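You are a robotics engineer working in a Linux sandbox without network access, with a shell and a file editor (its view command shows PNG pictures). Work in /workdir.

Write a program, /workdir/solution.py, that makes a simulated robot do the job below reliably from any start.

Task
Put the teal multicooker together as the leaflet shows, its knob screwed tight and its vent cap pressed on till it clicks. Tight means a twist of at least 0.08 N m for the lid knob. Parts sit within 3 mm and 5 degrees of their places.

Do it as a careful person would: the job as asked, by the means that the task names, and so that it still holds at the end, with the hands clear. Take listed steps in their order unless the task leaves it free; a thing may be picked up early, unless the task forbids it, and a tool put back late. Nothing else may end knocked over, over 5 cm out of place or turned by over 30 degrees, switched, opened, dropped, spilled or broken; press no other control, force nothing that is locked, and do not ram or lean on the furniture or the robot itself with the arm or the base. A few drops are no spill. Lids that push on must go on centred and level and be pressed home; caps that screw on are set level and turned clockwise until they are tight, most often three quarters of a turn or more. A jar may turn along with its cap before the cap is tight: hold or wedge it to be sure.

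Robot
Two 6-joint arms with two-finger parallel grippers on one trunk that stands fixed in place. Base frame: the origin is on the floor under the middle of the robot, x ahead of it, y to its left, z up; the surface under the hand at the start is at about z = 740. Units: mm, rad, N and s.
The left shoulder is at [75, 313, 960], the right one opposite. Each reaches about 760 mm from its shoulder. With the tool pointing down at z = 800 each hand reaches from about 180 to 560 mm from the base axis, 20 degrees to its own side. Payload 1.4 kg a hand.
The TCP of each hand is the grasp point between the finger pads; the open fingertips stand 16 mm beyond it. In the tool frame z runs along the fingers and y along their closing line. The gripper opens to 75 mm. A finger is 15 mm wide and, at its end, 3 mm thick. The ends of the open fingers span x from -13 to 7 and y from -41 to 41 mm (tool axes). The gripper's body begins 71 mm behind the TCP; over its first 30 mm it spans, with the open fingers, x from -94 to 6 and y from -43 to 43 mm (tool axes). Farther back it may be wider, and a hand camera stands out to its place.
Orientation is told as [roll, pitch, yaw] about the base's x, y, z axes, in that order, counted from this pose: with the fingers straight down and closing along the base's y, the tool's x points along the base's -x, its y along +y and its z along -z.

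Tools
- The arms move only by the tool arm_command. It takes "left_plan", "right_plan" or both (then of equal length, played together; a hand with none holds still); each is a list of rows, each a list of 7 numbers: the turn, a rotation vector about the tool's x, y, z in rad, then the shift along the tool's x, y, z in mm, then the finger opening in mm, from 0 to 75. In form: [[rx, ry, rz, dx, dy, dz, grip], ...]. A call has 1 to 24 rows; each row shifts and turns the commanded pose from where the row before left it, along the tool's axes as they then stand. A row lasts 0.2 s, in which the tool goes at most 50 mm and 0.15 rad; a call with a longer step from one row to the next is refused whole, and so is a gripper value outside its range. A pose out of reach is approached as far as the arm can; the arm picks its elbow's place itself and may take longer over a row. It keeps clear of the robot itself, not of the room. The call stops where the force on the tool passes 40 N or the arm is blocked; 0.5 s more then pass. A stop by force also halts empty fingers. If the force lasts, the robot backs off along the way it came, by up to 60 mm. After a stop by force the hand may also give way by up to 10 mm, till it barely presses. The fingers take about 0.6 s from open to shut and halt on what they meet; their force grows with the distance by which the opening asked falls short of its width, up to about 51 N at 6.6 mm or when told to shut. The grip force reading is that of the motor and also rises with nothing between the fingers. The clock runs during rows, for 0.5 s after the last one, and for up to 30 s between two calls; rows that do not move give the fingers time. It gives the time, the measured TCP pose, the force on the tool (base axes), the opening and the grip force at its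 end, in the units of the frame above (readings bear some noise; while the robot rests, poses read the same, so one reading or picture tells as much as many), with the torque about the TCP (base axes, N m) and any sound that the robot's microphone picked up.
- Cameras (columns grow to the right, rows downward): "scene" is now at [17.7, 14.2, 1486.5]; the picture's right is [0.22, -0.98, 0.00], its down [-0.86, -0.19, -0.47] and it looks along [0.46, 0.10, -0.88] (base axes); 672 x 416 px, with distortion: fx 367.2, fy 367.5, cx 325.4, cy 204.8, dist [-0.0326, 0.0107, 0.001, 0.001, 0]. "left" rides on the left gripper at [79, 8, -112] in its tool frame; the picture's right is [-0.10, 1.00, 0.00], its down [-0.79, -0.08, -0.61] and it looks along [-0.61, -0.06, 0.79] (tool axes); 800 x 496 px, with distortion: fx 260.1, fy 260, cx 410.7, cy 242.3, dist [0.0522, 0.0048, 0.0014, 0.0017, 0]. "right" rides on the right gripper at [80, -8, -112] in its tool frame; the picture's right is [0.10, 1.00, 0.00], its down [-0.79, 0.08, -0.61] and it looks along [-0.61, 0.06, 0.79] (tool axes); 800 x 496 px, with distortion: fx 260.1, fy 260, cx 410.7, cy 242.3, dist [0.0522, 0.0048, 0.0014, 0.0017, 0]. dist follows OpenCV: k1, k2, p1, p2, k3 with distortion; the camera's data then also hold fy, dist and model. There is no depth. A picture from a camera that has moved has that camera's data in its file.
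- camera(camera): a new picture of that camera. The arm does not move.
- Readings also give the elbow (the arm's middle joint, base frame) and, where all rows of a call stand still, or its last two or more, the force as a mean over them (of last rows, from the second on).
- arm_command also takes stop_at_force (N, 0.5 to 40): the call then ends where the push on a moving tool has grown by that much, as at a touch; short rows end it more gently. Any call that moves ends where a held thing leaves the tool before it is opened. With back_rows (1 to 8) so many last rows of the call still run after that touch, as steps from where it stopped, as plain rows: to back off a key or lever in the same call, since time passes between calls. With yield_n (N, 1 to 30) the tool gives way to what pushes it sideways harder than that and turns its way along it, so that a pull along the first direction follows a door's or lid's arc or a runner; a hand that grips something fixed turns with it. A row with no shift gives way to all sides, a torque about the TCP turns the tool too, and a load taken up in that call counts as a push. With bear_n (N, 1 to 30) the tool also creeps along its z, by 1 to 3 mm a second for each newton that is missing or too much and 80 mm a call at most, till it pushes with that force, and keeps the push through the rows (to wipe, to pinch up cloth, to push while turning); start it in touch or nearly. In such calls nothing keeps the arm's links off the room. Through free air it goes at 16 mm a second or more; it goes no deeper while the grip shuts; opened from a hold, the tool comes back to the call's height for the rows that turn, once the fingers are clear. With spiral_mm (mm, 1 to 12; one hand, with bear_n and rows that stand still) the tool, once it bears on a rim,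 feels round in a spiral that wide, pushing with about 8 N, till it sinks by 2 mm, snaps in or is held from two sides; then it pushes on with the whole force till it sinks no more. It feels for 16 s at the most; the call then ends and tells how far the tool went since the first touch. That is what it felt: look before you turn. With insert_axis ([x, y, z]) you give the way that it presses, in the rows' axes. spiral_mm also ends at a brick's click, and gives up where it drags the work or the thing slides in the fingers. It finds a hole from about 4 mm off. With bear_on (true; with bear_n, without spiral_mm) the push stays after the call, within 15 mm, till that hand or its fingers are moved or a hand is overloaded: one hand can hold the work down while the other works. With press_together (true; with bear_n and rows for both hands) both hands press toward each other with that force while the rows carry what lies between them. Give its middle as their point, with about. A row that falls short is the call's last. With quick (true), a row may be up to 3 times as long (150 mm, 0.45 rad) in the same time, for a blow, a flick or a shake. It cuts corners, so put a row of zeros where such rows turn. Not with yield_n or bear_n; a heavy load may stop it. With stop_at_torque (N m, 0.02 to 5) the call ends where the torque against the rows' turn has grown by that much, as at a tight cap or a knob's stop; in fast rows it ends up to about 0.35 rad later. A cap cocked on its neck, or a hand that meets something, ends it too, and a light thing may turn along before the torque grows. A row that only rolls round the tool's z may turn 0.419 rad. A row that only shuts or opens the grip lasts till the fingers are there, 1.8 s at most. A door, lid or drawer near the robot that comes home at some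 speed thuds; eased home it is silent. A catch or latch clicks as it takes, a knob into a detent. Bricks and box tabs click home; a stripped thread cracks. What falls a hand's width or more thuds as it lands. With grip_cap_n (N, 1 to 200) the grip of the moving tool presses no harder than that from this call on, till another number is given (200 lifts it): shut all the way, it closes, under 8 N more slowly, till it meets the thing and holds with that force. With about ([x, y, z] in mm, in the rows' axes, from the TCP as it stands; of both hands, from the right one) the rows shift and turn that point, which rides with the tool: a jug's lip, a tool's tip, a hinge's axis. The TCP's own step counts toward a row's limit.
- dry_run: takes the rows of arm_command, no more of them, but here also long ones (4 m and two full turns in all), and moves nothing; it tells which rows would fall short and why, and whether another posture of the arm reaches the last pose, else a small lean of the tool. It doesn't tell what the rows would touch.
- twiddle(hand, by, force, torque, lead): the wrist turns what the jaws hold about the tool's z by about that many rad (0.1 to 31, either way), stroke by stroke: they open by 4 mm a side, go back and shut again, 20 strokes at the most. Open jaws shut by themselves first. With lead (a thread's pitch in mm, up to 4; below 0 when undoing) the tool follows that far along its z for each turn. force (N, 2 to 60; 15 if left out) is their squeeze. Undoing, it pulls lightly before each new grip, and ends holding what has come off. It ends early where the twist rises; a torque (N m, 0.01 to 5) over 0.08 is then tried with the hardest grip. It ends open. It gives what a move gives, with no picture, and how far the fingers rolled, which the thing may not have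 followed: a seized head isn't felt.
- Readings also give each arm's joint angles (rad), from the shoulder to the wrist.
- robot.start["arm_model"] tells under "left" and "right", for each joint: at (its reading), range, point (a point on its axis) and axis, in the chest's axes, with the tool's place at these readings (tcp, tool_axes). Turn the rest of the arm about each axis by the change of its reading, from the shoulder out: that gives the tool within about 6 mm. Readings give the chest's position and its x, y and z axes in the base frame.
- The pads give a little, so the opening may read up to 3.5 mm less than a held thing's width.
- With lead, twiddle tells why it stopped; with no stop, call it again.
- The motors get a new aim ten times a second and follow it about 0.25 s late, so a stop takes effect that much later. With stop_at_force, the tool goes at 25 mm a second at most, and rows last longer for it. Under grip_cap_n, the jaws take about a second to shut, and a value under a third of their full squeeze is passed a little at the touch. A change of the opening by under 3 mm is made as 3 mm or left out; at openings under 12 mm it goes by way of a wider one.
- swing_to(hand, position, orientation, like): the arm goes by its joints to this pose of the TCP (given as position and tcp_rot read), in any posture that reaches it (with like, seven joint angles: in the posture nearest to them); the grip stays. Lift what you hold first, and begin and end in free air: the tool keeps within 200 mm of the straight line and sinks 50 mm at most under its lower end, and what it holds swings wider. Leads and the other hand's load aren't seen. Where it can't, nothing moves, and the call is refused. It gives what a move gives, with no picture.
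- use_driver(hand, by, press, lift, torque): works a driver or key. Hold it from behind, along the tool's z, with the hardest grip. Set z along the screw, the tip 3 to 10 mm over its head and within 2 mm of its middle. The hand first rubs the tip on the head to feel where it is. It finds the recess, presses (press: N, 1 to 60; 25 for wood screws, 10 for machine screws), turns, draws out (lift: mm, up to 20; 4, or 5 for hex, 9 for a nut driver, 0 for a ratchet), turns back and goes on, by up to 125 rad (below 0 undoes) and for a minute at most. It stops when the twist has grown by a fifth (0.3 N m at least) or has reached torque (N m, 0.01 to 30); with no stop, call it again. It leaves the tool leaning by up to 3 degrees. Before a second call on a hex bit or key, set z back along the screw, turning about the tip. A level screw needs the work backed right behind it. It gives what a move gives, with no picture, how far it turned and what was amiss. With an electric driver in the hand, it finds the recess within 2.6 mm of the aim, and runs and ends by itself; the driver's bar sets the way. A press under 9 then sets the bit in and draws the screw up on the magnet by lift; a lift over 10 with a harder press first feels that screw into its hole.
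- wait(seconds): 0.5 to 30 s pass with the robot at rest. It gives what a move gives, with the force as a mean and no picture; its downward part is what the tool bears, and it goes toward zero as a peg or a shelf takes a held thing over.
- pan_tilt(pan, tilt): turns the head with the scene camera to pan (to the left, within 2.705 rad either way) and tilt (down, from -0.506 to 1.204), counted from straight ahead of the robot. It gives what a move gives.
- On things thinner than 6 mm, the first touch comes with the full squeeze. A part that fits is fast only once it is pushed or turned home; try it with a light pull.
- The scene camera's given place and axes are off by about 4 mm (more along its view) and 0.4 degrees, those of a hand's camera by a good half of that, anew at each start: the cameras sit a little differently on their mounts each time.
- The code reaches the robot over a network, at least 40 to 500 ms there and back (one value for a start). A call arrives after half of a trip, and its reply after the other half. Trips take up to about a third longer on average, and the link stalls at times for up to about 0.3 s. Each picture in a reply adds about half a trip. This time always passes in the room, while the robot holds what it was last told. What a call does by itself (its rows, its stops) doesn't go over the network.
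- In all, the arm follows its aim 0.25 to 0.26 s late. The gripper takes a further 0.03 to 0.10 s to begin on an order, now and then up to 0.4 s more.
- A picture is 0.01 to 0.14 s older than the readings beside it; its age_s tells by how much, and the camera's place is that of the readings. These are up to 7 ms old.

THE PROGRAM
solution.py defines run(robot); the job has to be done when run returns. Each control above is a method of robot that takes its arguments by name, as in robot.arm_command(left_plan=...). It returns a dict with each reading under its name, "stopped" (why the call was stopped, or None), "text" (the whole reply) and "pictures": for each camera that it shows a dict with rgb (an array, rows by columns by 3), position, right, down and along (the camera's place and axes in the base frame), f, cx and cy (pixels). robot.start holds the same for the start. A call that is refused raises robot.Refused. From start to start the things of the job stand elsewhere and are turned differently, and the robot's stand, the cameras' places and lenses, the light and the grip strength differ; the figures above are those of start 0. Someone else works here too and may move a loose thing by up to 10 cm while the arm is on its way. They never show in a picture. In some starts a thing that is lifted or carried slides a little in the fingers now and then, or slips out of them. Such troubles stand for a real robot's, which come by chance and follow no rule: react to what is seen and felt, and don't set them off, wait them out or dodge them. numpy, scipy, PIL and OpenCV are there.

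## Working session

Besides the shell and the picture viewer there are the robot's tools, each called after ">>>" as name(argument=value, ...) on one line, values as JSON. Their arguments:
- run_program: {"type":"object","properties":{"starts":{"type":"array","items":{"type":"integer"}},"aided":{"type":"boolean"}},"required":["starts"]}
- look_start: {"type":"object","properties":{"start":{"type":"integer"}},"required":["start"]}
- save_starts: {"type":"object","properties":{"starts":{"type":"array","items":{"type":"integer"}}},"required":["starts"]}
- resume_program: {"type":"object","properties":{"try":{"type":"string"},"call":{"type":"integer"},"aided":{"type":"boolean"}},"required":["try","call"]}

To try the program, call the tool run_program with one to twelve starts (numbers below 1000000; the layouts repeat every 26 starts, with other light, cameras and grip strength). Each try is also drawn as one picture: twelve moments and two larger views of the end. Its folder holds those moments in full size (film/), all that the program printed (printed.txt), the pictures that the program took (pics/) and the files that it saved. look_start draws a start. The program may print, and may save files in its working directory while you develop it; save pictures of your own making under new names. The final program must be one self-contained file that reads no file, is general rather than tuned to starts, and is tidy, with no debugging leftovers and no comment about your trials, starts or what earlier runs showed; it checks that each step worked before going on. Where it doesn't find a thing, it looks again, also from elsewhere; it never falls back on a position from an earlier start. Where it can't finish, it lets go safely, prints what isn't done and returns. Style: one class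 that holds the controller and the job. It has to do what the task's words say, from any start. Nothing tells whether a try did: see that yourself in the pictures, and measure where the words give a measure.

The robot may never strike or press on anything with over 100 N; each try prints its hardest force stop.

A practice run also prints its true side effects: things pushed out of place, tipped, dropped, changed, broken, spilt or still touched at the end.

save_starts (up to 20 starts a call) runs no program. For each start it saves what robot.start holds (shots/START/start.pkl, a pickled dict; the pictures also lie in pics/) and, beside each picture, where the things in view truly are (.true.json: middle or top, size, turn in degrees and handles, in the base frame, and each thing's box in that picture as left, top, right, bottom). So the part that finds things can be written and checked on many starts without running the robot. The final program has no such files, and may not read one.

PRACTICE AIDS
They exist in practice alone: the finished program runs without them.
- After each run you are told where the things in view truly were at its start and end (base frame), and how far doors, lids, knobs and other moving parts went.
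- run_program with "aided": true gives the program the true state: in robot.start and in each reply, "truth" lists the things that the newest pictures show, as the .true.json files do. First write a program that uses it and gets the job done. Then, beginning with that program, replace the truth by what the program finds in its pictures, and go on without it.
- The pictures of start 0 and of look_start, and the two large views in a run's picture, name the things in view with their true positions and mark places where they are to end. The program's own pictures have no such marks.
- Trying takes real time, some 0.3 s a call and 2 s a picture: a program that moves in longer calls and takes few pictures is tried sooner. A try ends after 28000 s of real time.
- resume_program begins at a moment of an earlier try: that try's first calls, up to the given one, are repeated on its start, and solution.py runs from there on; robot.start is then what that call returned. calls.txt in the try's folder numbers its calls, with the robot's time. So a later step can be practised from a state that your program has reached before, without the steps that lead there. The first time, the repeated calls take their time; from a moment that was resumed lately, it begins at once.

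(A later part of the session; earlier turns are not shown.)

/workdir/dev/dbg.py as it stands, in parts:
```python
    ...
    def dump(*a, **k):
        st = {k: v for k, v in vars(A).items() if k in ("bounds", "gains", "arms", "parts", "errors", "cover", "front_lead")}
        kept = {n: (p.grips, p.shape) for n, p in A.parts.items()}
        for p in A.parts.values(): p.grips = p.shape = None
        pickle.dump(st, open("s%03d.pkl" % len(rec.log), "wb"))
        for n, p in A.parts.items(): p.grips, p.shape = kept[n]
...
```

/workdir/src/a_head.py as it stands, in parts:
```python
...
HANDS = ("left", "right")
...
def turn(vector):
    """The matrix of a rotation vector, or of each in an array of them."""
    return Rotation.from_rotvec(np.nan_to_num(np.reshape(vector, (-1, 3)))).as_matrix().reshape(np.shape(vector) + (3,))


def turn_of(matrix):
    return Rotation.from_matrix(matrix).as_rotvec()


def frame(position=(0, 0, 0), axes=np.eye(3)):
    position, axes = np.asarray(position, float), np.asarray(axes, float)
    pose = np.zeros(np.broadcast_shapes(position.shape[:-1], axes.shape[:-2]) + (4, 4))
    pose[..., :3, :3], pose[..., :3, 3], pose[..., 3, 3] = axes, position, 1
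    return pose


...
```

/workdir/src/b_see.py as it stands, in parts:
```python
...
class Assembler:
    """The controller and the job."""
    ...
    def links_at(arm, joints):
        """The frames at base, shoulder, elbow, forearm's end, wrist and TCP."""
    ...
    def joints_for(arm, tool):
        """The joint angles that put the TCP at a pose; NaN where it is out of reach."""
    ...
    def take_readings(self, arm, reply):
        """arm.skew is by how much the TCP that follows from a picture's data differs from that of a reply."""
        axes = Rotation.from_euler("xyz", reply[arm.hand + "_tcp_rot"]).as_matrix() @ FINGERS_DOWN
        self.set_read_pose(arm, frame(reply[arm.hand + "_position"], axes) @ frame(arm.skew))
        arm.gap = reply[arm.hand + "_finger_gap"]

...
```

```bash
cd /workdir && sed -n 375,540p runs/042_start244/trace.txt | cut -c1-250
```

```text
366   slide l miss [-0.6  0.7  0.3] bias [  4   8 -21  10  -1   7] push -0.0  
367 look left coo0.65 lid0.95 bas0.99 kno0.91 pad0.67  | knob [419.6  33.1 922.3] off [-0.   0.1  1.6] tilt 0.2 yaw 0.0 ERR [-4.3  3.1  0.3] ttilt 0 | lid [419.5  33.1 886.8] off [-0.2 -1.4  0.3] tilt 0.2 yaw 0.2 ERR [-4.4  3.1  0.8] ttilt 0 dyaw -0
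368   slide l miss [ 0.7 -0.2  0.2] bias [  5   7 -19   9   0   6] push -0.0  
369   fingers 0 32.9
370 look left coo0.63 lid0.94 bas0.99 kno0.89 pad0.68  | knob [419.6  32.2 922.6] off [-0.4 -0.7  1.9] tilt 0.4 yaw 0.0 inhand [ 5.7 -0.5 29.9] [-0.   0.2  0. ] ERR [-4.3  3.1  0.6] ttilt 0
371   slide l miss [-2.4 -0.6 -2.4] bias [  5   7 -19   9   0   6] push -12.0 off [-2.8 -1.3 -0.6] tilt 1.1 yaw 0.0 
373 LETGO
374   slide l miss [ 2.6 -0.4  3.5] bias [  5   7 -19   9   0   6] push -0.0 off [-0.1 -0.1  1.9] tilt 0.3 yaw 0.0 
375   fingers 45.9 46.1
377 look left coo0.93 lid0.94 kno0.90  | cooker [420.3  34.8 740. ]  ERR [-4.4  3.6  2.4] ttilt 0 dyaw 1 | lid [419.4  32.5 886.8] off [-0.4 -1.9  0.3] tilt 0.2 yaw 0.2 ERR [-4.5  3.4  0.8] ttilt 0 dyaw -0 | knob [419.5  32.2 921.8] off [-0.1 -0.2  1
377 TAKE knob left cost 4.3 heading 270 kind 0 tilt 16 spot None yaw -165 t 77
379   travel left [ 69.3  71.4  82.  147.7 131.1 144.6] bias [  4.8  26.6 -42.7  57.3  -0.7   5.5]
380 look left coo0.72 lid0.97 kno0.92 pad0.69  | knob [419.5  32.4 921.9] off [ 0.  -0.1  1.1] tilt 0.2 yaw 0.0 ERR [-4.5  3.4  0.8] ttilt 0 | lid [419.3  32.6 886.8] off [-0.4 -1.9  0.3] tilt 0.2 yaw 0.2 ERR [-4.6  3.6  0.8] ttilt 0 dyaw 0
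381   slide l miss [-6.1  3.7 -0.5] bias [  3  19 -31  33  -1   4] push -0.0  
382   slide l miss [-3.1  4.1 -1.6] bias [  5  12 -23  15   0   3] push -0.0  
383   slide l miss [-0.2  0.8 -2.7] bias [  4   7 -21  12   3   2] push -0.0  
384   slide l miss [ 1.   0.3 -0. ] bias [  5   4 -17   9   4   2] push -0.0  
385 look left coo0.61 lid0.91 bas0.99 kno0.93 pad0.68  | knob [419.6  32.1 921.9] off [-0.  -0.1  1.2] tilt 0.2 yaw 0.0 ERR [-4.3  3.1  0.9] ttilt 0 | lid [419.6  32.3 886.8] off [-0.3 -1.8  0.3] tilt 0.2 yaw 0.1 ERR [-4.4  3.2  0.8] ttilt 0 dyaw 0
386   slide l miss [0.4 0.2 0.8] bias [  6   4 -15   8   3   1] push -0.0  
387   fingers 0 32.9
388 look left coo0.56 lid0.97 bas0.99 kno0.83 pad0.66  | knob [419.7  31.9 922.1] off [-0.2 -0.4  1.3] tilt 0.4 yaw 0.0 inhand [ 3.9 -0.6 31.9] [-0.1  0.2  0. ] ERR [-4.2  3.9  0. ] ttilt 0
389   slide l miss [-2.3 -1.1 -2.9] bias [  6   4 -15   8   3   1] push -12.0 off [-2.5 -1.4 -1.6] tilt 1.0 yaw 0.0 
391 LETGO
392   slide l miss [1.6 0.3 2.2] bias [  6   4 -15   8   3   1] push -0.0 off [-0.3  1.2 -0.1] tilt 0.3 yaw 0.0 
393   fingers 45.9 45.7
395 look left coo0.84 lid0.93 bas1.00 kno0.88  | cooker [420.3  34.7 740. ]  ERR [-4.3  3.5  2.4] ttilt 0 dyaw 1 | lid [419.4  32.2 886.8] off [-0.6 -1.5  0.3] tilt 0.2 yaw 0.5 ERR [-4.5  3.2  0.8] ttilt 0 dyaw 0 | knob [419.7  32.2 921.6] off [0.1 0
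395 TAKE knob left cost 4.3 heading 75 kind 0 tilt 16 spot None yaw -165 t 78
397   travel left [ 69.3  71.6  81.8 147.9 131.1 144.3] bias [  3.4  25.4 -37.4  55.2   0.4   1.2]
398 look left coo0.74 lid0.95 kno0.93 pad0.71  | knob [419.1  32.2 921.5] off [ 0.  -0.1  0.7] tilt 0.2 yaw 0.0 ERR [-4.9  3.1  0.4] ttilt 0 | lid [418.9  32.3 886.8] off [-0.8 -1.5  0.3] tilt 0.2 yaw 0.5 ERR [-5.   3.2  0.8] ttilt 0 dyaw 0
399   slide l miss [-5.8  4.4 -1.7] bias [  4  11 -18  31  -1   2] push -0.0  
400   slide l miss [-5.   4.5 -1.3] bias [  4   5 -12  10  -1   3] push -0.0  
401   slide l miss [-2.6  1.3 -0.8] bias [  2   6 -15   6   1   3] push -0.0  
402   slide l miss [-2.2  1.5 -0.4] bias [  1   8 -19   4   3   3] push -0.0  
403   slide l miss [-0.1 -0.2  1.7] bias [  1  10 -18   2   2   0] push -0.0  
404 look left coo0.42 lid0.95 bas0.99 kno0.91 pad0.65  | knob [419.3  32.  921.4] off [-0.1 -0.   0.7] tilt 0.3 yaw 0.0 ERR [-4.6  2.9  0.4] ttilt 0 | lid [419.3  32.1 886.8] off [-0.7 -1.5  0.3] tilt 0.2 yaw 0.5 ERR [-4.6  3.1  0.8] ttilt 0 dyaw 0
405   slide l miss [ 1.2 -1.5  0.8] bias [  0  13 -22  10   3   0] push -0.0  
406   slide l miss [-0.4 -1.1  0.5] bias [ -1  17 -26  14   1  -1] push -0.0  
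407   fingers 0 32.6
408 look left coo0.60 lid0.96 bas0.99 kno0.85 pad0.68  | knob [420.   31.6 921.5] off [ 0.2 -0.2  0.7] tilt 0.4 yaw 0.0 inhand [ 4.  -0.4 31.9] [-0.1  0.1  0. ] ERR [-4.9  3.5  0.4] ttilt 0
409   slide l miss [-1.7  0.5 -3.5] bias [ -1  17 -26  14   1  -1] push -12.0 off [-1.5  0.3 -2.8] tilt 1.3 yaw 0.0 
411 LETGO
412   slide l miss [ 2.2 -1.2  3.5] bias [ -1  17 -26  14   1  -1] push -0.0 off [2.3 1.3 0.4] tilt 0.8 yaw 0.0 
413   fingers 45.6 45.5
415 look left coo0.67 lid0.14 bas0.27 kno0.06  | cooker [420.3  34.8 740. ]  ERR [-4.4  3.5  2.4] ttilt 0 dyaw 1 | lid [419.7  32.  886.8] off [-0.4 -1.5  0.3] tilt 0.2 yaw -16.5 ERR [-16.2   9.  -12.2] ttilt 12 dyaw -16 | knob [421.6  33.4 921. ] of
415 RECOVER Setback: the knob isn't down in its place.
419 look scene coo0.73 lid0.61 bas0.72 pad0.85 cup0.98 
419 FORGET knob
419 ONSEAT scene knob off [0.1 1.9 3.4] tilt 0.3 yaw 0.0 True
419 TAKE knob left cost 4.3 heading 240 kind 0 tilt 16 spot None yaw -165 t 82
420   travel left [ 69.   71.4  81.1 148.7 131.4 143.8] bias [  7.5   9.3 -10.2  32.   -6.5   4.5]
421 look left coo0.69 lid0.96 kno0.91 pad0.69  | knob [419.2  35.2 922.8] off [-0.9 -1.   2. ] tilt 0.2 yaw 0.0 ERR [-4.8  2.2  1.7] ttilt 0 | lid [420.   36.3 886.8] off [-0.6  0.9  0.3] tilt 0.3 yaw -2.6 ERR [-3.9  3.2  0.8] ttilt 0 dyaw 0
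422   slide l miss [-6.2  1.1 -2.7] bias [ 1 -1  0 10  0  0] push 0.0  
423   slide l miss [-3.6  1.4 -1.9] bias [-2 -6  4 -3  3 -2] push 0.0  
424   slide l miss [-0.2 -0.4  0.5] bias [-4 -8  8 -6  5 -5] push 0.0  
425 look left coo0.34 lid0.93 bas0.99 kno0.92 pad0.68  | knob [419.6  34.7 922.2] off [-0.7 -0.8  1.4] tilt 0.2 yaw 0.0 ERR [-4.4  1.7  1.1] ttilt 0 | lid [420.2  35.6 886.8] off [-0.5  0.3  0.3] tilt 0.3 yaw -2.7 ERR [-3.8  2.5  0.8] ttilt 0 dyaw 0
426   slide l miss [ 0.5  0.6 -0.9] bias [-3 -7  4 -3  7 -6] push 0.0  
427   fingers 0 32.9
428 look left coo0.66 lid0.95 bas0.99 kno0.91 pad0.65  | knob [419.7  35.  921.8] off [-0.5 -0.5  1. ] tilt 0.3 yaw 0.0 inhand [ 4.8 -0.6 30.7] [ 0. -0. -0.] ERR [-4.2  2.   0.7] ttilt 0
429   slide l miss [-2.7  1.3 -3.3] bias [-3 -7  4 -3  7 -6] push -12.0 off [-3.3  0.8 -2.3] tilt 1.1 yaw 0.0 
431 LETGO
432   slide l miss [0.9 0.7 2.2] bias [-3 -7  4 -3  7 -6] push -0.0 off [0.6 3.9 0.4] tilt 0.2 yaw 0.0 
433   fingers 45.9 46.1
435 look left coo0.56 lid0.95 bas1.00 kno0.88  | cooker [421.1  35.3 740. ]  ERR [-3.5  4.1  2.4] ttilt 0 dyaw 1 | lid [420.4  36.  886.8] off [-0.4  0.8  0.3] tilt 0.3 yaw -48.6 ERR [-3.5  1.9  0.8] ttilt 0 dyaw 0 | knob [421.7  37.6 922.9] off [1.1
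435 TAKE knob left cost 4.1 heading 45 kind 0 tilt 16 spot None yaw -165 t 84
437   travel left [ 67.7  69.6  84.9 147.3 131.5 145.1] bias [ -0.7  20.4 -23.5  30.6   1.5  -2. ]
438 look left coo0.73 lid0.90 kno0.95 pad0.67  | knob [420.5  36.6 921.2] off [0.2 0.3 0.4] tilt 0.3 yaw 0.0 ERR [-3.5  2.6  1.1] ttilt 0 | lid [420.2  36.4 886.8] off [-0.3  1.2  0.3] tilt 0.3 yaw -48.7 ERR [-3.7  2.4  0.8] ttilt 0 dyaw 0
439   slide l miss [-4.3  1.8 -0.7] bias [ -2  16 -17  15   0  -2] push -0.0  
440   slide l miss [-1.3  1.2 -0.9] bias [ -2  12 -13   7  -1  -2] push -0.0  
441 look left coo0.51 lid0.91 bas0.99 kno0.96 pad0.67  | knob [420.3  36.2 920.9] off [0.  0.1 0.2] tilt 0.3 yaw 0.0 ERR [-3.6  2.1  0.9] ttilt 0 | lid [420.2  36.2 886.8] off [-0.3  1.1  0.3] tilt 0.3 yaw -48.5 ERR [-3.8  2.1  0.8] ttilt 0 dyaw 1
442   slide l miss [ 0.3  0.6 -0.5] bias [-1  5 -2 -2  1 -1] push -0.0  
443   fingers 0 32.6
444 look left coo0.55 lid0.91 bas0.99 kno0.91 pad0.67  | knob [420.7  35.7 920.9] off [ 0.4 -0.1  0.1] tilt 0.3 yaw 0.0 inhand [ 5.8 -0.8 28.8] [-0. -0.  0.] ERR [-4.2  2.6  0.8] ttilt 0
445   slide l miss [-1.9  0.1 -3.4] bias [-1  5 -2 -2  1 -1] push -12.0 off [-1.6 -0.  -3.2] tilt 0.9 yaw 0.0 
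447 LETGO
448   slide l miss [ 1.7 -0.9  2.8] bias [-1  5 -2 -2  1 -1] push -0.0 off [-3.1 -0.3 -0.8] tilt 0.8 yaw 0.0 
449   fingers 45.6 45.5
451 look left coo0.77 lid0.94 bas1.00 kno0.96  | cooker [420.6  34.7 740. ]  ERR [-4.   3.5  2.4] ttilt 0 dyaw 1 | lid [419.2  35.8 886.8] off [-1.1  1.   0.3] tilt 0.3 yaw 148.3 ERR [-2.7  2.7  0.8] ttilt 0 dyaw 0 | knob [419.1  36.1 921.6] off [-0.
451 CENTRED lid False [-1.5  1. ] true [-2.8  1.8] [-0.8  0.8]
451 TAKE lid left cost 4.1 heading 225 kind 0 tilt 16 spot None yaw -150 t 86
453   travel left [ 68.2  68.9  87.  145.4 131.4 143.2] bias [  4.1  12.5 -16.1  20.   -2.    2.5]
454 look left coo0.68 lid0.91 pad0.67  | lid [418.4  35.5 886.7] off [-1.5  0.8  0.3] tilt 0.3 yaw 148.1 ERR [-3.4  2.4  9.7] ttilt 0 dyaw 0
455   slide l miss [-1.8  1.2 -4.1] bias [ 3  0 -6  6  0  0] push -0.0  
456   slide l miss [-0.3 -0.3 -1.3] bias [ 2 -6  1  0  1 -1] push -0.0  
457 look left coo0.54 lid0.93 bas0.99 pad0.65  | lid [418.4  35.4 886.8] off [-1.4  0.8  0.3] tilt 0.3 yaw 148.1 ERR [-3.5  2.3  9.7] ttilt 0 dyaw 0
458   fingers 0 32.6
459 look left coo0.53 lid0.91 bas0.99 pad0.67  | lid [418.8  34.9 886.8] off [-1.   0.3  0.3] tilt 0.2 yaw 147.8 inhand [14.  -1.  62.3] [ 0.2 -0.2  0.2] ERR [-4.1  1.7  9.8] ttilt 0 dyaw -0
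460   slide l miss [-1.1 -1.2  1.1] bias [ 0 -3  0  1  1 -2] push 1.0 off [-0.3 -1.3  3.1] tilt 0.2 yaw 147.7 
461   slide l miss [-0.7  1.7 -1.5] bias [  0   1 -10   5   3  -5] push 1.0 off [-0.   1.6  0.5] tilt 0.2 yaw 111.2 
462   slide l miss [-0.7 -1.6  1.3] bias [-2  1 -7  4  2 -5] push 1.0 off [ 0.1 -1.7  3.3] tilt 0.1 yaw 73.7 
463   slide l miss [0.4 1.  1.6] bias [ -1   5 -11   5   4  -5] push 1.0 off [1.2 0.9 3.6] tilt 0.3 yaw 37.1 
464   slide l miss [0.9 1.1 1.5] bias [ 1  6 -9  3  4 -4] push 1.0 off [1.6 1.  3.5] tilt 0.1 yaw 0.1 
465   slide l miss [0.8 0.8 1.5] bias [ 3  7 -6  1  3 -4] push 1.0 off [1.5 0.7 3.5] tilt 0.1 yaw 0.1 
466   slide l miss [0.9 0.8 1.2] bias [ 4  8 -5 -1  4 -3] push 1.0 off [1.7 0.7 3.2] tilt 0.2 yaw -0.0 
467   slide l miss [-0.1 -0.4  0.4] bias [ 3  9 -6  1  4 -3] push 1.0 off [ 0.6 -0.5  2.4] tilt 0.1 yaw -0.0 
467 LETGO
468   slide l miss [-0.2  1.1 -2.5] bias [ 3  9 -6  1  4 -3] push -0.0 off [ 0.4  0.6 -0. ] tilt 0.2 yaw -0.1 
469   fingers 45.6 45.5
471 look left coo0.82 lid0.93  | cooker [420.4  34.3 740. ]  ERR [-4.3  3.1  2.4] ttilt 0 dyaw 1 | basket [419.6  34.6 847.5] off [-0.7  0.5  0.5] tilt 0.2 yaw 0.0 ERR [-5.3  2.6  0.5] ttilt 0 | lid [421.6  35.2 886.5] off [1.6 0.7 0. ] tilt 0.3 yaw 
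471 CENTRED lid True [1.3 0.9] true [1.2 1.8] [-0.8  0.8]
473 look scene coo0.77 lid0.89 bas0.99 pad0.85 cup0.98 
473 TAKE cup left cost 14.0 heading 0 kind 0 tilt 40 spot None yaw 0 t 88
474   travel left [-26.9 117.   66.2  56.5 128.4  35.1] bias [  5.5   8.5 -19.6   9.9  -4.7   5.1]
475 look left cup0.73  | cup [681.1 510.2 740. ]  ERR [1.1 8.2 0.4] ttilt 0 dyaw -0
476   slide l miss [3.7 2.5 6.3] bias [  7  23 -41  34  -5   4] push -0.0  
477   slide l miss [-2.7 -0.1 -1.9] bias [  8  25 -49  33  -4   2] push -0.0  
478   TEXT stopped in row 1 (left hand): the force on the tool passed its limit at 40 N (the readings are from after the stop); the commanded pose is now the measured one ['stopped in row 1 (left hand): the force on the tool passed its limit at 40 N 
478   slide l miss [-16.4  -3.6 -26.2] bias [0 0 0 0 0 0] push -0.0  STOPPED
478 RECOVER Setback: the left hand is held up.
479   TEXT stopped in row 3 (left hand): the force on the tool passed its limit at 40 N (the readings are from after the stop); the commanded pose is now the measured one ['stopped in row 3 (left hand): the force on the tool passed its limit at 40 N 
481 look scene coo0.76 lid0.88 bas1.00 pad0.85 cup0.98 
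481 TAKE cup left cost 15.3 heading 0 kind 0 tilt 46 spot None yaw 0 t 90
482   travel left [-24.9 109.1  86.2  34.  123.9  34.2] bias [ 2.3 15.8  4.3  1.9 -3.   1. ]
483 look left cup0.71  | cup [680.5 510.3 740. ]  ERR [1.5 7.3 0.4] ttilt 0 dyaw 1
484   slide l miss [-2.8 -2.8 -8.9] bias [ 1  9  2 -1 -5 -1] push 0.0  
485   slide l miss [-0.3 -3.  -2.7] bias [-1  6  3 -4 -5 -2] push 0.0  
486   slide l miss [-1.2 -0.5 -2.6] bias [-2  4  4 -7 -4 -3] push 0.0  
487   slide l miss [ 0.5  0.3 -0.9] bias [-2  3  3 -3 -3 -1] push 0.0  
488 look left cup0.74  | cup [680.4 510.2 740. ]  ERR [1.4 7.2 0.4] ttilt 0 dyaw 1
489   slide l miss [ 4.3  1.3 14.2] bias [-2 15  7 -5 -2 -1] push 0.0  
490   slide l miss [0.2 0.8 1.4] bias [-2 19 -1  4 -1  2] push 0.0  
491 look left cup0.81  | cup [680.4 510.3 740. ]  ERR [1.4 7.3 0.4] ttilt 0 dyaw 1
492   slide l miss [-0.7  0.2 -0.3] bias [-2 22 -8 11  0  2] push 0.0  
493   fingers 0 29.2
494 look left cup0.82  | cup [680.5 510.4 739.6]  inhand [27.4 -0.9 36.6] [-0.1  0.3  0.1] ERR [1.7 7.4 0.1] ttilt 0 dyaw 1
495   slide l miss [ -6.   -2.7 -14.6] bias [ -3  11 -15  12   0   1] push 0.0  
496   slide l miss [-1.4 -0.4 -1.4] bias [ -2  11 -17  10  -1   1] push 0.0  
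497 look left cup0.89  | cup [679.  509.7 759.8]  inhand [27.7 -0.9 36.2] [-0.1  0.4  0.1] ERR [2.3 7.7 1.3] ttilt 1 dyaw 1
497 INSERT cup
500   travel left [118.   65.  148.6 105.   79.5 176.1] bias [-1.3  1.  -8.3  6.   7.3  2. ]
501 look left coo0.77 lid0.51 bas0.49 cup0.68 pad0.49  | cup [321.7 -19.8 816.7] off [-9.3 -1.6 42. ] tilt 1.0 yaw 0.6 inhand [27.8 -0.8 35.7] [-0.2  0.6  0.1] ERR [-2.2  2.7  1.1] ttilt 1 dyaw 0 | cooker [420.6  34.7 740. ]  ERR [-4.1  3.5  2.4] tti
502   slide l miss [-0.8 -2.1 -0.6] bias [-5 -1 -7  6  9 -4] push 0.0 off [-0.8 -2.1 32.7] tilt 0.4 yaw 0.1 
503   slide l miss [ 0.1 -0.2 -0.6] bias [-6 -4 -6  5 12 -9] push 0.0 off [ 0.1 -0.2 32.7] tilt 0.3 yaw 0.1 
504 look left coo0.74 pot0.91 lid0.38 bas0.84 cup0.56 pad0.55  | cup [330.  -19.  807.6] off [-1.  -1.1 32.9] tilt 0.2 yaw 0.2 inhand [27.7 -0.9 35.5] [-0.1  0.6  0. ] ERR [-2.   3.9  1. ] ttilt 1 dyaw 1 | cooker [420.6  34.8 740. ]  ERR [-4.   3.6  
505   slide l miss [ 0.9 -0.7  2.7] bias [ -6  -4   0  -2  13 -12] push 0.0 off [ 0.9 -0.7 32.6] tilt 0.2 yaw 0.2 
506   slide l miss [-0.2  2.1 -1.2] bias [-6 -1 -7  3 15 -8] push 0.0 off [-0.2  2.1 27.1] tilt 0.2 yaw -0.2 
507   slide l miss [ 0.3  1.5 -0.3] bias [ -5   0 -11   6  16  -4] push 0.0 off [ 0.3  1.5 27.5] tilt 0.2 yaw -0.2 
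508   slide l miss [ 1.1 -0.7  1.9] bias [ -4   3 -10   7  16  -2] push 0.0 off [ 1.1 -0.7 29.7] tilt 0.2 yaw -0.0 
509   slide l miss [ 0.8 -2.4  2.6] bias [-4  5 -7  7 17 -2] push 0.0 off [ 0.8 -2.4 30.4] tilt 0.5 yaw -0.1 
510   slide l miss [ 0.5 -0.4  0.7] bias [-4  7 -8  9 18 -1] push 0.0 off [ 0.5 -0.4 28.5] tilt 0.2 yaw -0.1 
511   slide l miss [0.1 0.5 1.7] bias [-4  7 -8  9 18 -1] push 0.0 off [ 0.1  0.5 20.2] tilt 0.1 yaw 0.0 
512   slide l miss [-0.3  0.3  2.1] bias [-4  7 -8  9 18 -1] push 0.0 off [-0.3  0.3 20.4] tilt 0.1 yaw -0.1 
513   slide l miss [0.1 1.  0.1] bias [-4  7 -8  9 18 -1] push 0.0 off [0.1 1.  5.5] tilt 0.3 yaw -0.0 
514   slide l miss [ 1.1 -0.4  5.3] bias [-4  7 -8  9 18 -1] push 0.0 off [ 1.1 -0.4  0.3] tilt 0.1 yaw 0.0 
515   slide l miss [0.5 1.1 0.4] bias [-4  7 -8  9 18 -1] push -0.0 off [1.5 0.7 0.7] tilt 0.1 yaw 0.0 
516 look left coo0.78 cup0.73 pad0.53  | cup [332.5 -17.7 775.4] off [1.5 0.1 0.7] tilt 0.2 yaw 0.1 inhand [27.7 -0.9 35.5] [-0.1  0.7  0. ] ERR [-2.4  3.3  0.9] ttilt 1 dyaw 1 | cooker [420.7  34.9 740. ]  ERR [-4.   3.6  2.4] ttilt 0 dyaw 0
516 LETGO
517   slide l miss [0.2 0.4 0.1] bias [-4  7 -8  9 18 -1] push -0.0 off [1.7 0.5 0.8] tilt 0.1 yaw 0.0 
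518   fingers 42.2 42.1
520 look left coo0.81 pot0.99 lid0.40 bas0.81 cup0.78 pad0.49  | cooker [420.8  34.9 740. ]  ERR [-3.9  3.6  2.4] ttilt 0 dyaw 0 | cup [331.6 -18.1 774.9] off [ 0.6 -0.3  0.2] tilt 0.0 yaw 0.4 ERR [-3.4  2.9  0.3] ttilt 0 dyaw 1
523 look scene coo0.70 lid0.87 bas0.81 pad0.85 cup0.93 
524 look scene coo0.70 lid0.89 bas0.81 pad0.85 cup0.93 
524 TAKE paddle left cost 2.7 heading 90 kind 0 tilt 16 spot None yaw 180 t 96
526   travel left [-57.   54.  131.8 121.6 129.8 169.8] bias [-8.9 13.5 -8.1  9.2  1.4  1.8]
527 look left pad0.72  | paddle [416.1 533.5 740. ]  ERR [-2.9  7.5  0.3] ttilt 0 dyaw -0
528   slide l miss [0.7 0.1 4.7] bias [-5 18 -3  4 -7  3] push -0.0  
529   slide l miss [-0.6  0.7  0.5] bias [ -3  18  -2   3 -10   2] push -0.0  
530 look left pad0.71  | paddle [416.3 532.6 740. ]  ERR [-2.7  6.6  0.3] ttilt 0 dyaw -0
531   slide l miss [2.3 2.3 3.3] bias [ -2  15  11  -6 -11   1] push -0.0  
532   slide l miss [ 0.7  0.  -0.7] bias [ -1  12  15  -8 -13  -1] push -0.0  
533 look left pad0.81  | paddle [416.4 532.2 740. ]  ERR [-2.6  6.2  0.3] ttilt 0 dyaw -0
534   fingers 0 3.1
535 look left pad0.82  | paddle [417.2 532.3 740.4]  inhand [ 29.1  -0.7 107.2] [-0.2  0.2  0.1] ERR [-3.7  5.7 -0.3] ttilt 0 dyaw -0
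536   slide l miss [-4.6 -2.2 -7.9] bias [-4  6  4 -1 -8 -2] push 0.0  
537   slide l miss [ 0.4 -1.7 -2.4] bias [-7  3  2  2 -8 -3] push 0.0  
538 look left pad0.87  | paddle [416.8 531.9 760. ]  inhand [ 28.8  -1.  107.2] [-0.1 -0.   0. ] ERR [-3.8  7.2  1.3] ttilt 0 dyaw -0
538 INSERT paddle
```

View /workdir/runs/042_start244/o415.jpg

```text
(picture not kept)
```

```bash
cd /workdir && python3 - <<'E'
import pickle
log=pickle.load(open('runs/042_start244/log.pkl','rb'))
for i in list(range(408,419))+list(range(474,487)):
    n,k,r=log[i]
    print(i,n,len(k.get('left_plan',[])),r.get('time'),r.get('left_position'),r.get('left_wrist_force'),r.get('left_torque'),r.get('left_finger_gap'),r.get('left_grasp_force'),r.get('heard'))
E
```

```text
408 camera 0 None None None None None None None
409 arm_command 7 672.7 [416.3, 6.5, 955.4] [-2.9, 3.5, 9.3] [-0.34, -0.4, -0.02] 32.6 59.2 None
410 arm_command 24 678.3 [417.4, 13.9, 957.3] [-1.6, 0.6, 7.8] [-0.04, -0.05, -0.03] 32.6 58.5 None
411 arm_command 20 683.0 [424.4, 14.6, 954.9] [-8.5, 3.7, 6.5] [-0.11, -0.54, 0.12] 32.6 58.1 None
412 arm_command 6 684.9 [426.3, 13.5, 958.6] [1.1, -1.0, 2.0] [-0.01, -0.03, -0.01] 32.6 58.3 None
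413 arm_command 2 686.2 [426.1, 14.1, 957.5] [0.4, -0.7, 0.0] [-0.01, -0.01, -0.02] 45.5 0.2 None
414 arm_command 3 687.6 [444.8, 1.2, 987.1] [-12.3, 7.7, -7.5] [-0.47, -0.62, 0.02] 45.7 0.3 None
415 camera 0 None None None None None None None
416 arm_command 8 691.8 [511.0, -47.3, 1054.7] [4.9, -3.2, -2.0] [-0.63, -0.88, -0.02] 45.5 0.0 None
417 arm_command 24 697.3 [349.3, 296.6, 1255.2] [-1.1, 0.5, -3.6] [0.06, 0.0, -0.07] 45.5 0.2 None
418 arm_command 2 698.4 [340.0, 305.1, 1260.0] [0.6, -1.5, 3.1] [0.03, 0.06, 0.03] 45.5 0.1 None
474 arm_command 22 816.5 [671.5, 505.8, 853.6] [-9.6, -2.4, -0.6] [0.02, 0.03, -0.07] 45.5 0.1 None
475 camera 0 None None None None None None None
476 arm_command 2 818.7 [687.7, 506.3, 842.1] [-13.1, -2.2, -0.3] [0.01, -0.06, -0.02] 45.5 0.0 None
477 arm_command 1 819.6 [682.1, 504.0, 833.2] [-11.6, -2.5, -0.6] [0.06, -0.08, -0.02] 45.5 0.0 None
478 arm_command 1 820.7 [669.9, 501.1, 807.7] [13.5, 4.2, -1.1] [0.0, 0.09, -0.04] 45.5 0.0 None
479 arm_command 3 822.5 [662.1, 499.6, 826.2] [12.7, 4.2, 0.3] [-0.05, 0.09, 0.0] 45.5 0.1 None
480 arm_command 23 827.8 [339.3, 304.1, 1274.8] [1.2, 0.6, 3.5] [0.04, -0.03, -0.05] 45.5 0.0 None
481 camera 0 None None None None None None None
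482 arm_command 22 834.9 [684.3, 501.2, 865.6] [-14.3, -4.1, -0.4] [0.04, -0.07, 0.04] 45.5 0.0 None
483 camera 0 None None None None None None None
484 arm_command 3 836.9 [674.2, 502.6, 825.5] [5.5, 0.7, -1.0] [-0.05, 0.06, 0.03] 45.5 0.1 None
485 arm_command 1 837.8 [676.4, 502.2, 831.8] [11.9, 2.2, -2.3] [-0.05, 0.08, -0.11] 45.5 0.2 None
486 arm_command 1 838.8 [675.5, 504.7, 831.9] [0.0, -0.6, -2.3] [0.02, 0.02, 0.01] 45.5 0.1 None
```

```bash
cd /workdir && python3 - <<'E'
import pickle, numpy as np
np.set_printoptions(precision=3,suppress=True,linewidth=200)
log=pickle.load(open('runs/042_start244/log.pkl','rb'))
for i in [392,393,394,409,411,412,413,414,416,417]:
    n,k,r=log[i]
    print(i,n,r.get('left_position'),r.get('left_tcp_rot'),r.get('left_joint angles'))
    if i not in (411,417): print(np.array(k['left_plan']))
    print([l for l in r['text'].split('\n') if 'allow' in l or 'short' in l or 'reach' in l])
print(log[0][2]['arm_model']['left']['range'])
E
```

```text
392 arm_command [424.0, 14.3, 958.5] [0.107, -0.283, -2.156] [0.66, 0.677, 0.0, 0.984, 1.347, 1.299, -1.463]
[[-0.011 -0.002  0.004 -1.216  1.652 -3.042  0.   ]
 [-0.021 -0.004  0.007 -2.244  3.033 -5.614  0.   ]
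 [-0.031 -0.006  0.01  -3.298  4.446 -8.23   0.   ]
 [-0.031 -0.006  0.01  -3.338  4.539 -8.275  0.   ]
 [-0.021 -0.004  0.007 -2.318  3.205 -5.696  0.   ]
 [-0.011 -0.002  0.004 -1.272  1.783 -3.104  0.   ]]
["left joints allow a turn about the tool's z of: [0.524, -0.873]"]
393 arm_command [423.6, 13.4, 958.9] [0.108, -0.283, -2.157] [0.661, 0.677, 0.0, 0.984, 1.347, 1.299, -1.463]
[[-0.   0.  -0.  -0.   0.  -0.  45.9]
 [-0.   0.  -0.  -0.   0.  -0.  45.9]]
["left joints allow a turn about the tool's z of: [0.524, -0.873]"]
394 arm_command [428.5, 9.4, 987.5] [0.155, -0.285, -2.173] [0.663, 0.684, 0.0, 0.864, 1.415, 1.3, -1.463]
[[ -0.012   0.002   0.007  -1.553   1.374  -5.548  45.9  ]
 [ -0.      0.      0.     -3.933   1.099 -13.725  45.9  ]
 [ -0.      0.      0.     -2.086   0.552  -7.291  45.9  ]]
["left joints allow a turn about the tool's z of: [0.524, -0.349]"]
409 arm_command [416.3, 6.5, 955.4] [-0.087, -0.279, 0.783] [0.693, 0.693, 0.0, 0.97, 1.361, 1.84, 1.449]
[[-0.01   0.002  0.003  1.147  1.593  2.767  0.   ]
 [-0.017  0.003  0.006  1.931  2.69   4.662  0.   ]
 [-0.026  0.005  0.008  2.892  4.037  6.994  0.   ]
 [-0.03   0.006  0.01   3.291  4.572  7.996  0.   ]
 [-0.026  0.005  0.008  2.829  3.881  6.924  0.   ]
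 [-0.017  0.003  0.005  1.857  2.508  4.58   0.   ]
 [-0.01   0.002  0.003  1.091  1.456  2.705  0.   ]]
["left joints allow a turn about the tool's z of: [0.698, -0.524]"]
411 arm_command [424.4, 14.6, 954.9] [0.087, -0.279, -2.149] [0.66, 0.7, 0.0, 0.96, 1.367, 1.3, -1.461]
["left joints allow a turn about the tool's z of: [0.524, -0.698]"]
412 arm_command [426.3, 13.5, 958.6] [0.094, -0.276, -2.154] [0.66, 0.707, 0.0, 0.934, 1.381, 1.306, -1.464]
[[-0.011 -0.002  0.004 -1.021  1.632 -3.078  0.   ]
 [-0.021 -0.003  0.007 -1.881  2.996 -5.68   0.   ]
 [-0.03  -0.004  0.01  -2.754  4.389 -8.327  0.   ]
 [-0.03  -0.004  0.01  -2.772  4.478 -8.375  0.   ]
 [-0.021 -0.003  0.007 -1.915  3.16  -5.768  0.   ]
 [-0.011 -0.001  0.004 -1.047  1.757 -3.145  0.   ]]
["left joints allow a turn about the tool's z of: [0.524, -0.698]"]
413 arm_command [426.1, 14.1, 957.5] [0.092, -0.278, -2.149] [0.66, 0.707, 0.0, 0.939, 1.379, 1.302, -1.461]
[[-0.  -0.  -0.   0.   0.   0.  45.6]
 [-0.  -0.  -0.   0.   0.   0.  45.6]]
["left joints allow a turn about the tool's z of: [0.524, -0.698]"]
414 arm_command [444.8, 1.2, 987.1] [0.195, -0.285, -2.176] [0.656, 0.737, 0.0, 0.782, 1.407, 1.302, -1.463]
[[ -0.005   0.001   0.     -1.312   2.084  -6.393  45.6  ]
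 [ -0.      0.      0.     -3.611   0.69  -13.009  45.6  ]
 [ -0.      0.      0.     -1.914   0.329  -6.911  45.6  ]]
["left joints allow a turn about the tool's z of: [0.524, 0.0]"]
416 arm_command [511.0, -47.3, 1054.7] [0.581, -0.279, -2.281] [0.653, 0.866, 0.0, 0.398, 1.29, 1.307, -1.463]
[[ -0.018  -0.002   0.005  -0.398   4.227  -0.386  45.6  ]
 [ -0.028  -0.003   0.007  -0.634   6.666  -0.651  45.6  ]
 [ -0.042  -0.004   0.011  -0.979  10.13   -1.079  45.6  ]
 [ -0.015  -0.001   0.004  -3.834   5.632 -12.436  45.6  ]
 [ -0.046  -0.005   0.013  -3.894  13.152  -9.223  45.6  ]
 [ -0.042  -0.004   0.012  -2.184  11.748  -3.473  45.6  ]
 [ -0.028  -0.003   0.008  -1.36    7.479  -2.107  45.6  ]
 [ -0.017  -0.002   0.005  -0.832   4.635  -1.267  45.6  ]]
["left joints allow a turn about the tool's z of: [0.524, 0.0]"]
417 arm_command [349.3, 296.6, 1255.2] [0.117, -1.075, -0.154] [0.021, -0.309, 0.0, 1.23, 1.141, 1.571, -0.063]
["left joints allow a turn about the tool's z of: [2.094, -2.094]"]
[[-2.58309, 3.01942], [-1.53589, 2.05949], [0.0, 0.0], [0.03491, 3.05433], [-1.53589, 1.53589], [0.03491, 3.10669], [-2.05949, 2.05949]]
```

```bash
cd /workdir; python3 - <<'E'
import pickle, numpy as np, glob
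np.set_printoptions(precision=3,suppress=True,linewidth=200)
J={'left':[],'right':[]}
for f in sorted(glob.glob('runs/03[5-9]_*/log.pkl')+glob.glob('runs/042_*/log.pkl')):
    log=pickle.load(open(f,'rb'))
    for i,(n,k,r) in enumerate(log):
        for h in J:
            if h+'_plan' in k and h+'_joint angles' in r: J[h].append(r[h+'_joint angles'])
for h in J:
    a=np.array(J[h]); print(h,len(a))
    for q in (0,0.02,0.1,0.5,99,99.5,99.9,99.98,100): print(q,np.percentile(a,q,axis=0))
    print(np.histogram(a[:,4],np.arange(1.2,1.56,0.02))[0])
E
```

```text
left 11010
0 [-0.784 -0.466  0.     0.398 -1.152  0.492 -1.97 ]
0.02 [-0.782 -0.379  0.     0.552 -1.108  0.501 -1.969]
0.1 [-0.778 -0.365  0.     0.66  -1.031  0.508 -1.951]
0.5 [-0.653 -0.358  0.     0.801 -0.549  0.522 -1.812]
99 [1.059 1.084 0.    2.642 1.442 2.082 1.627]
99.5 [1.122 1.122 0.    2.717 1.454 2.149 1.679]
99.9 [1.154 1.168 0.    2.738 1.485 2.382 1.819]
99.98 [1.183 1.259 0.    2.779 1.512 2.384 1.927]
100 [1.183 1.302 0.    2.78  1.532 2.384 1.969]
[263 361 298 333 366 365 269 305 299 137  82 283  84  26  14   2   1   0]
right 3864
0 [-0.4   -0.37   0.     0.572 -1.234  0.557 -2.002]
0.02 [-0.398 -0.366  0.     0.577 -1.234  0.557 -1.975]
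0.1 [-0.396 -0.363  0.     0.656 -1.136  0.559 -1.965]
0.5 [-0.353 -0.358  0.     0.781 -0.87   0.565 -1.958]
99 [1.022 1.095 0.    2.577 1.41  2.044 1.482]
99.5 [1.079 1.137 0.    2.601 1.426 2.089 1.504]
99.9 [1.194 1.284 0.    2.635 1.486 2.119 1.682]
99.98 [1.201 1.297 0.    2.647 1.51  2.121 1.686]
100 [1.206 1.297 0.    2.655 1.534 2.121 1.688]
[56 36  9 10 20 36 23 26 79 55 36 13  1  4  5  1  1  0]
```

```bash
cd /workdir && cat > dev/t50.py <<'E'
exec(open('/workdir/dev/load.py').read())
np.set_printoptions(precision=3,suppress=True,linewidth=200)
rows=[]
for d in sorted(glob.glob('/workdir/runs/03[7-9]_*')+glob.glob('/workdir/runs/042_*')):
    if not os.path.exists(d+'/log.pkl'): continue
    log=pickle.load(open(d+'/log.pkl','rb'))
    if not log[0][2].get('pictures') or log[1][0]=='x': continue
    A=Assembler(SimpleNamespace(start=log[0][2]))
    aim={h:A.arms[h].read.copy() for h in HANDS}
    for i,(n,k,r) in enumerate(log):
        if n!='arm_command': continue
        for h in HANDS:
            arm=A.arms[h]; A.take_readings(arm,r)
            if h+'_plan' in k:
                for row in k[h+'_plan']: aim[h]=aim[h]@frame(row[3:6],turn(np.array(row[:3])))
                if r['stopped'] or 'out of reach' in r['text']: aim[h]=arm.read.copy(); continue
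                q=A.joints_for(arm,aim[h])
                rows.append((os.path.basename(d),i,h,q,arm.joints.copy(),k[h+'_plan'][-1][6],r['text']))
pickle.dump(rows,open('/tmp/rows.pkl','wb'))
Q=np.array([r[3] for r in rows]);M=np.array([r[4] for r in rows]);O=np.array([r[5] for r in rows])
free=O>0
print(len(rows),np.nanpercentile(np.abs(Q-M)[free],[50,90,99,99.9,100],axis=0))
for r in rows:
    if r[5]>0 and np.abs(r[3]-r[4]).max()>0.1: print(r[0],r[1],r[2],r[3],r[3]-r[4])
E
python3 dev/t50.py | head -80
```

```text
9767 [[0.003 0.005 0.006 0.005 0.003 0.003]
 [0.008 0.012 0.017 0.013 0.008 0.009]
 [0.015 0.021 0.032 0.026 0.016 0.014]
 [0.024 0.031 0.048 0.072 0.027 0.017]
 [0.03  0.045 0.075 0.234 0.034 0.021]]
042_start244 414 left [ 0.656  0.758  0.753  1.517  1.861 -1.464] [ 0.     0.021 -0.029  0.112  0.001 -0.002]
042_start244 416 left [ 0.654  0.891  0.368  1.526  1.86  -1.466] [-0.     0.022 -0.025  0.234  0.006 -0.003]
```

```bash
cd /workdir && cat > dev/t51.py <<'E'
exec(open('/workdir/dev/load.py').read())
np.set_printoptions(precision=3,suppress=True,linewidth=200)
rows=[r for r in pickle.load(open('/tmp/rows.pkl','rb')) if r[0]=='042_start244']
log=pickle.load(open('/workdir/runs/042_start244/log.pkl','rb'))
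A=Assembler(SimpleNamespace(start=log[0][2]))
for d,i,h,q,m,o,t in rows:
    if 386<=i<=420 or 474<=i<=477:
        arm=A.arms[h]; r=log[i][2]
        P=A.links_at(arm,m)[5]; J=[]
        for k in range(6):
            Q=A.links_at(arm,m+1e-4*np.eye(6)[k])[5]; J.append(np.r_[(Q[:3,3]-P[:3,3])/1000,turn_of(Q[:3,:3]@P[:3,:3].T)]/1e-4)
        tau=np.array(J)@np.r_[r[h+'_wrist_force'],r[h+'_torque']]
        print(i,'m',m,'tau',tau,'K*dq',(m-q)*[80,80,80,10,10,10])
E
python3 dev/t51.py
```

```text
386 m [0.691 0.689 0.96  1.363 1.315 1.446] tau [ 0.063 -1.399 -3.07  -2.67  -0.094  0.414] K*dq [-0.605 -0.208  0.833 -0.059 -0.024 -0.018]
387 m [0.695 0.687 0.964 1.363 1.315 1.445] tau [-0.252 -0.275  0.145  0.336 -0.08  -0.075] K*dq [-0.321 -0.398  1.136 -0.057 -0.024 -0.027]
389 m [0.698 0.694 0.964 1.367 1.321 1.449] tau [-0.358 -5.657 -4.589 -1.845 -0.088  0.332] K*dq [-0.357 -5.191 -2.132 -0.403 -0.074  0.085]
390 m [ 0.674  0.558  1.198  1.024  1.646 -0.195] tau [ 0.081 -3.531 -1.35   0.707  0.059  0.15 ] K*dq [-0.438 -5.214 -2.196 -0.716  0.004  0.08 ]
391 m [ 0.661  0.688  0.977  1.355  1.867 -1.459] tau [ 0.057 -5.005 -3.31  -0.701  0.093 -0.093] K*dq [-0.266 -4.994 -2.265 -0.401  0.057 -0.022]
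392 m [ 0.66   0.678  0.986  1.346  1.863 -1.463] tau [ 0.385 -0.118  1.799  2.189  0.13   0.445] K*dq [-0.42  -1.141  1.774 -0.169 -0.067 -0.034]
393 m [ 0.662  0.678  0.984  1.346  1.863 -1.461] tau [-0.188 -0.206 -0.323 -0.235 -0.103 -0.037] K*dq [-0.248 -1.127  1.633 -0.166 -0.069 -0.019]
394 m [ 0.663  0.684  0.864  1.415  1.862 -1.464] tau [-0.057  1.014  1.704  1.336 -0.006  0.249] K*dq [-0.259 -2.13   3.473 -0.592 -0.039 -0.015]
396 m [0.641 0.546 0.897 1.439 1.518 0.343] tau [ 0.226 -1.066 -2.344 -2.103  0.127  0.108] K*dq [-0.231 -0.961  1.152 -0.29   0.009 -0.02 ]
397 m [0.695 0.707 0.82  1.442 1.316 1.444] tau [-0.188  0.499  0.762  0.509 -0.045 -0.138] K*dq [-0.286 -2.124  2.812 -0.697  0.019 -0.018]
399 m [0.693 0.71  0.939 1.414 1.317 1.442] tau [-0.027 -1.186 -2.07  -1.65  -0.02   0.295] K*dq [-0.434  0.082  0.036  0.005  0.028 -0.047]
400 m [0.694 0.696 0.961 1.394 1.314 1.443] tau [ 0.011  1.323  2.509  2.041  0.038 -0.359] K*dq [-0.435  0.109  0.212  0.049  0.008 -0.052]
401 m [0.697 0.685 0.977 1.366 1.311 1.444] tau [-0.307  1.234  2.162  1.742 -0.115 -0.373] K*dq [-0.194 -0.299  0.961 -0.022 -0.024 -0.049]
402 m [0.695 0.683 0.979 1.363 1.312 1.444] tau [-0.089 -0.152  0.216  0.371 -0.059 -0.081] K*dq [-0.162 -0.551  1.422 -0.012 -0.033 -0.051]
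403 m [0.694 0.684 0.969 1.363 1.315 1.45 ] tau [ 0.109  0.442  0.7    0.533  0.036 -0.132] K*dq [-0.186 -0.628  0.944  0.008 -0.022  0.006]
405 m [0.694 0.681 0.976 1.343 1.313 1.442] tau [ 0.276 -0.532 -1.107 -0.953  0.066  0.196] K*dq [-0.116 -1.169  1.733 -0.139 -0.039 -0.021]
406 m [0.693 0.682 0.976 1.35  1.318 1.443] tau [-0.373  0.607  0.825  0.561 -0.144 -0.094] K*dq [-0.09  -1.409  2.058 -0.158  0.004 -0.011]
407 m [0.695 0.684 0.973 1.353 1.315 1.446] tau [ 0.154  0.055  0.158  0.134  0.064 -0.037] K*dq [ 0.03  -1.264  1.801 -0.119 -0.021  0.018]
409 m [0.693 0.694 0.969 1.362 1.323 1.448] tau [-0.376 -4.611 -2.134  0.352 -0.154 -0.044] K*dq [-0.227 -5.802 -1.733 -0.422 -0.034  0.073]
410 m [ 0.673  0.574  1.174  1.04   1.648 -0.201] tau [ 0.273 -3.475 -1.997 -0.008  0.104  0.   ] K*dq [ 0.181 -5.452 -2.682 -0.641 -0.016  0.037]
411 m [ 0.66   0.702  0.957  1.369  1.861 -1.462] tau [ 0.957 -3.325 -0.407  1.557  0.153  0.336] K*dq [ 0.076 -5.815 -1.598 -0.416  0.013 -0.056]
412 m [ 0.66   0.71   0.931  1.382  1.857 -1.465] tau [ 0.061 -0.922 -0.875 -0.442  0.013 -0.091] K*dq [ 0.238 -0.771 -0.073 -0.004 -0.047 -0.005]
413 m [ 0.659  0.708  0.938  1.378  1.859 -1.461] tau [ 0.162 -0.016 -0.165 -0.196  0.057 -0.054] K*dq [ 0.122 -0.934  0.546 -0.053 -0.029  0.029]
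414 m [ 0.656  0.737  0.782  1.406  1.86  -1.462] tau [0.692 2.338 3.831 3.068 0.223 0.501] K*dq [-0.008 -1.705  2.311 -1.119 -0.009  0.017]
416 m [ 0.654  0.87   0.392  1.292  1.855 -1.463] tau [-0.238  0.568 -0.829 -2.027 -0.1   -0.489] K*dq [ 0.017 -1.732  1.96  -2.341 -0.059  0.03 ]
417 m [ 0.022 -0.31   1.232  1.141  1.591 -0.063] tau [-0.071  0.644  1.213  0.858 -0.044 -0.097] K*dq [-0.251 -0.599  0.594  0.023  0.064 -0.083]
418 m [-0.019 -0.351  1.256  1.129  1.596 -0.013] tau [ 0.393 -0.576 -0.999 -0.63   0.211  0.051] K*dq [-1.592 -0.246 -0.107  0.048  0.223 -0.12 ]
420 m [0.701 0.711 0.819 1.438 1.3   1.443] tau [-0.341  0.382  0.704  0.526 -0.089 -0.092] K*dq [-0.303 -0.597  0.582 -0.574  0.013 -0.034]
474 m [-0.271  1.167  0.671  0.563  1.29   0.351] tau [-0.438  1.453  2.332  2.111 -0.231 -0.277] K*dq [-0.482 -0.592  1.52  -0.083  0.072 -0.049]
476 m [-0.264  1.254  0.566  0.546  1.284  0.367] tau [-1.301  1.693  2.705  2.601 -0.512 -0.307] K*dq [-0.568 -2.053  3.092 -0.398  0.04  -0.028]
477 m [-0.263  1.273  0.543  0.588  1.284  0.368] tau [-0.791  1.793  2.559  2.393 -0.377 -0.272] K*dq [-0.584 -1.631  2.904 -0.218  0.037 -0.006]
```

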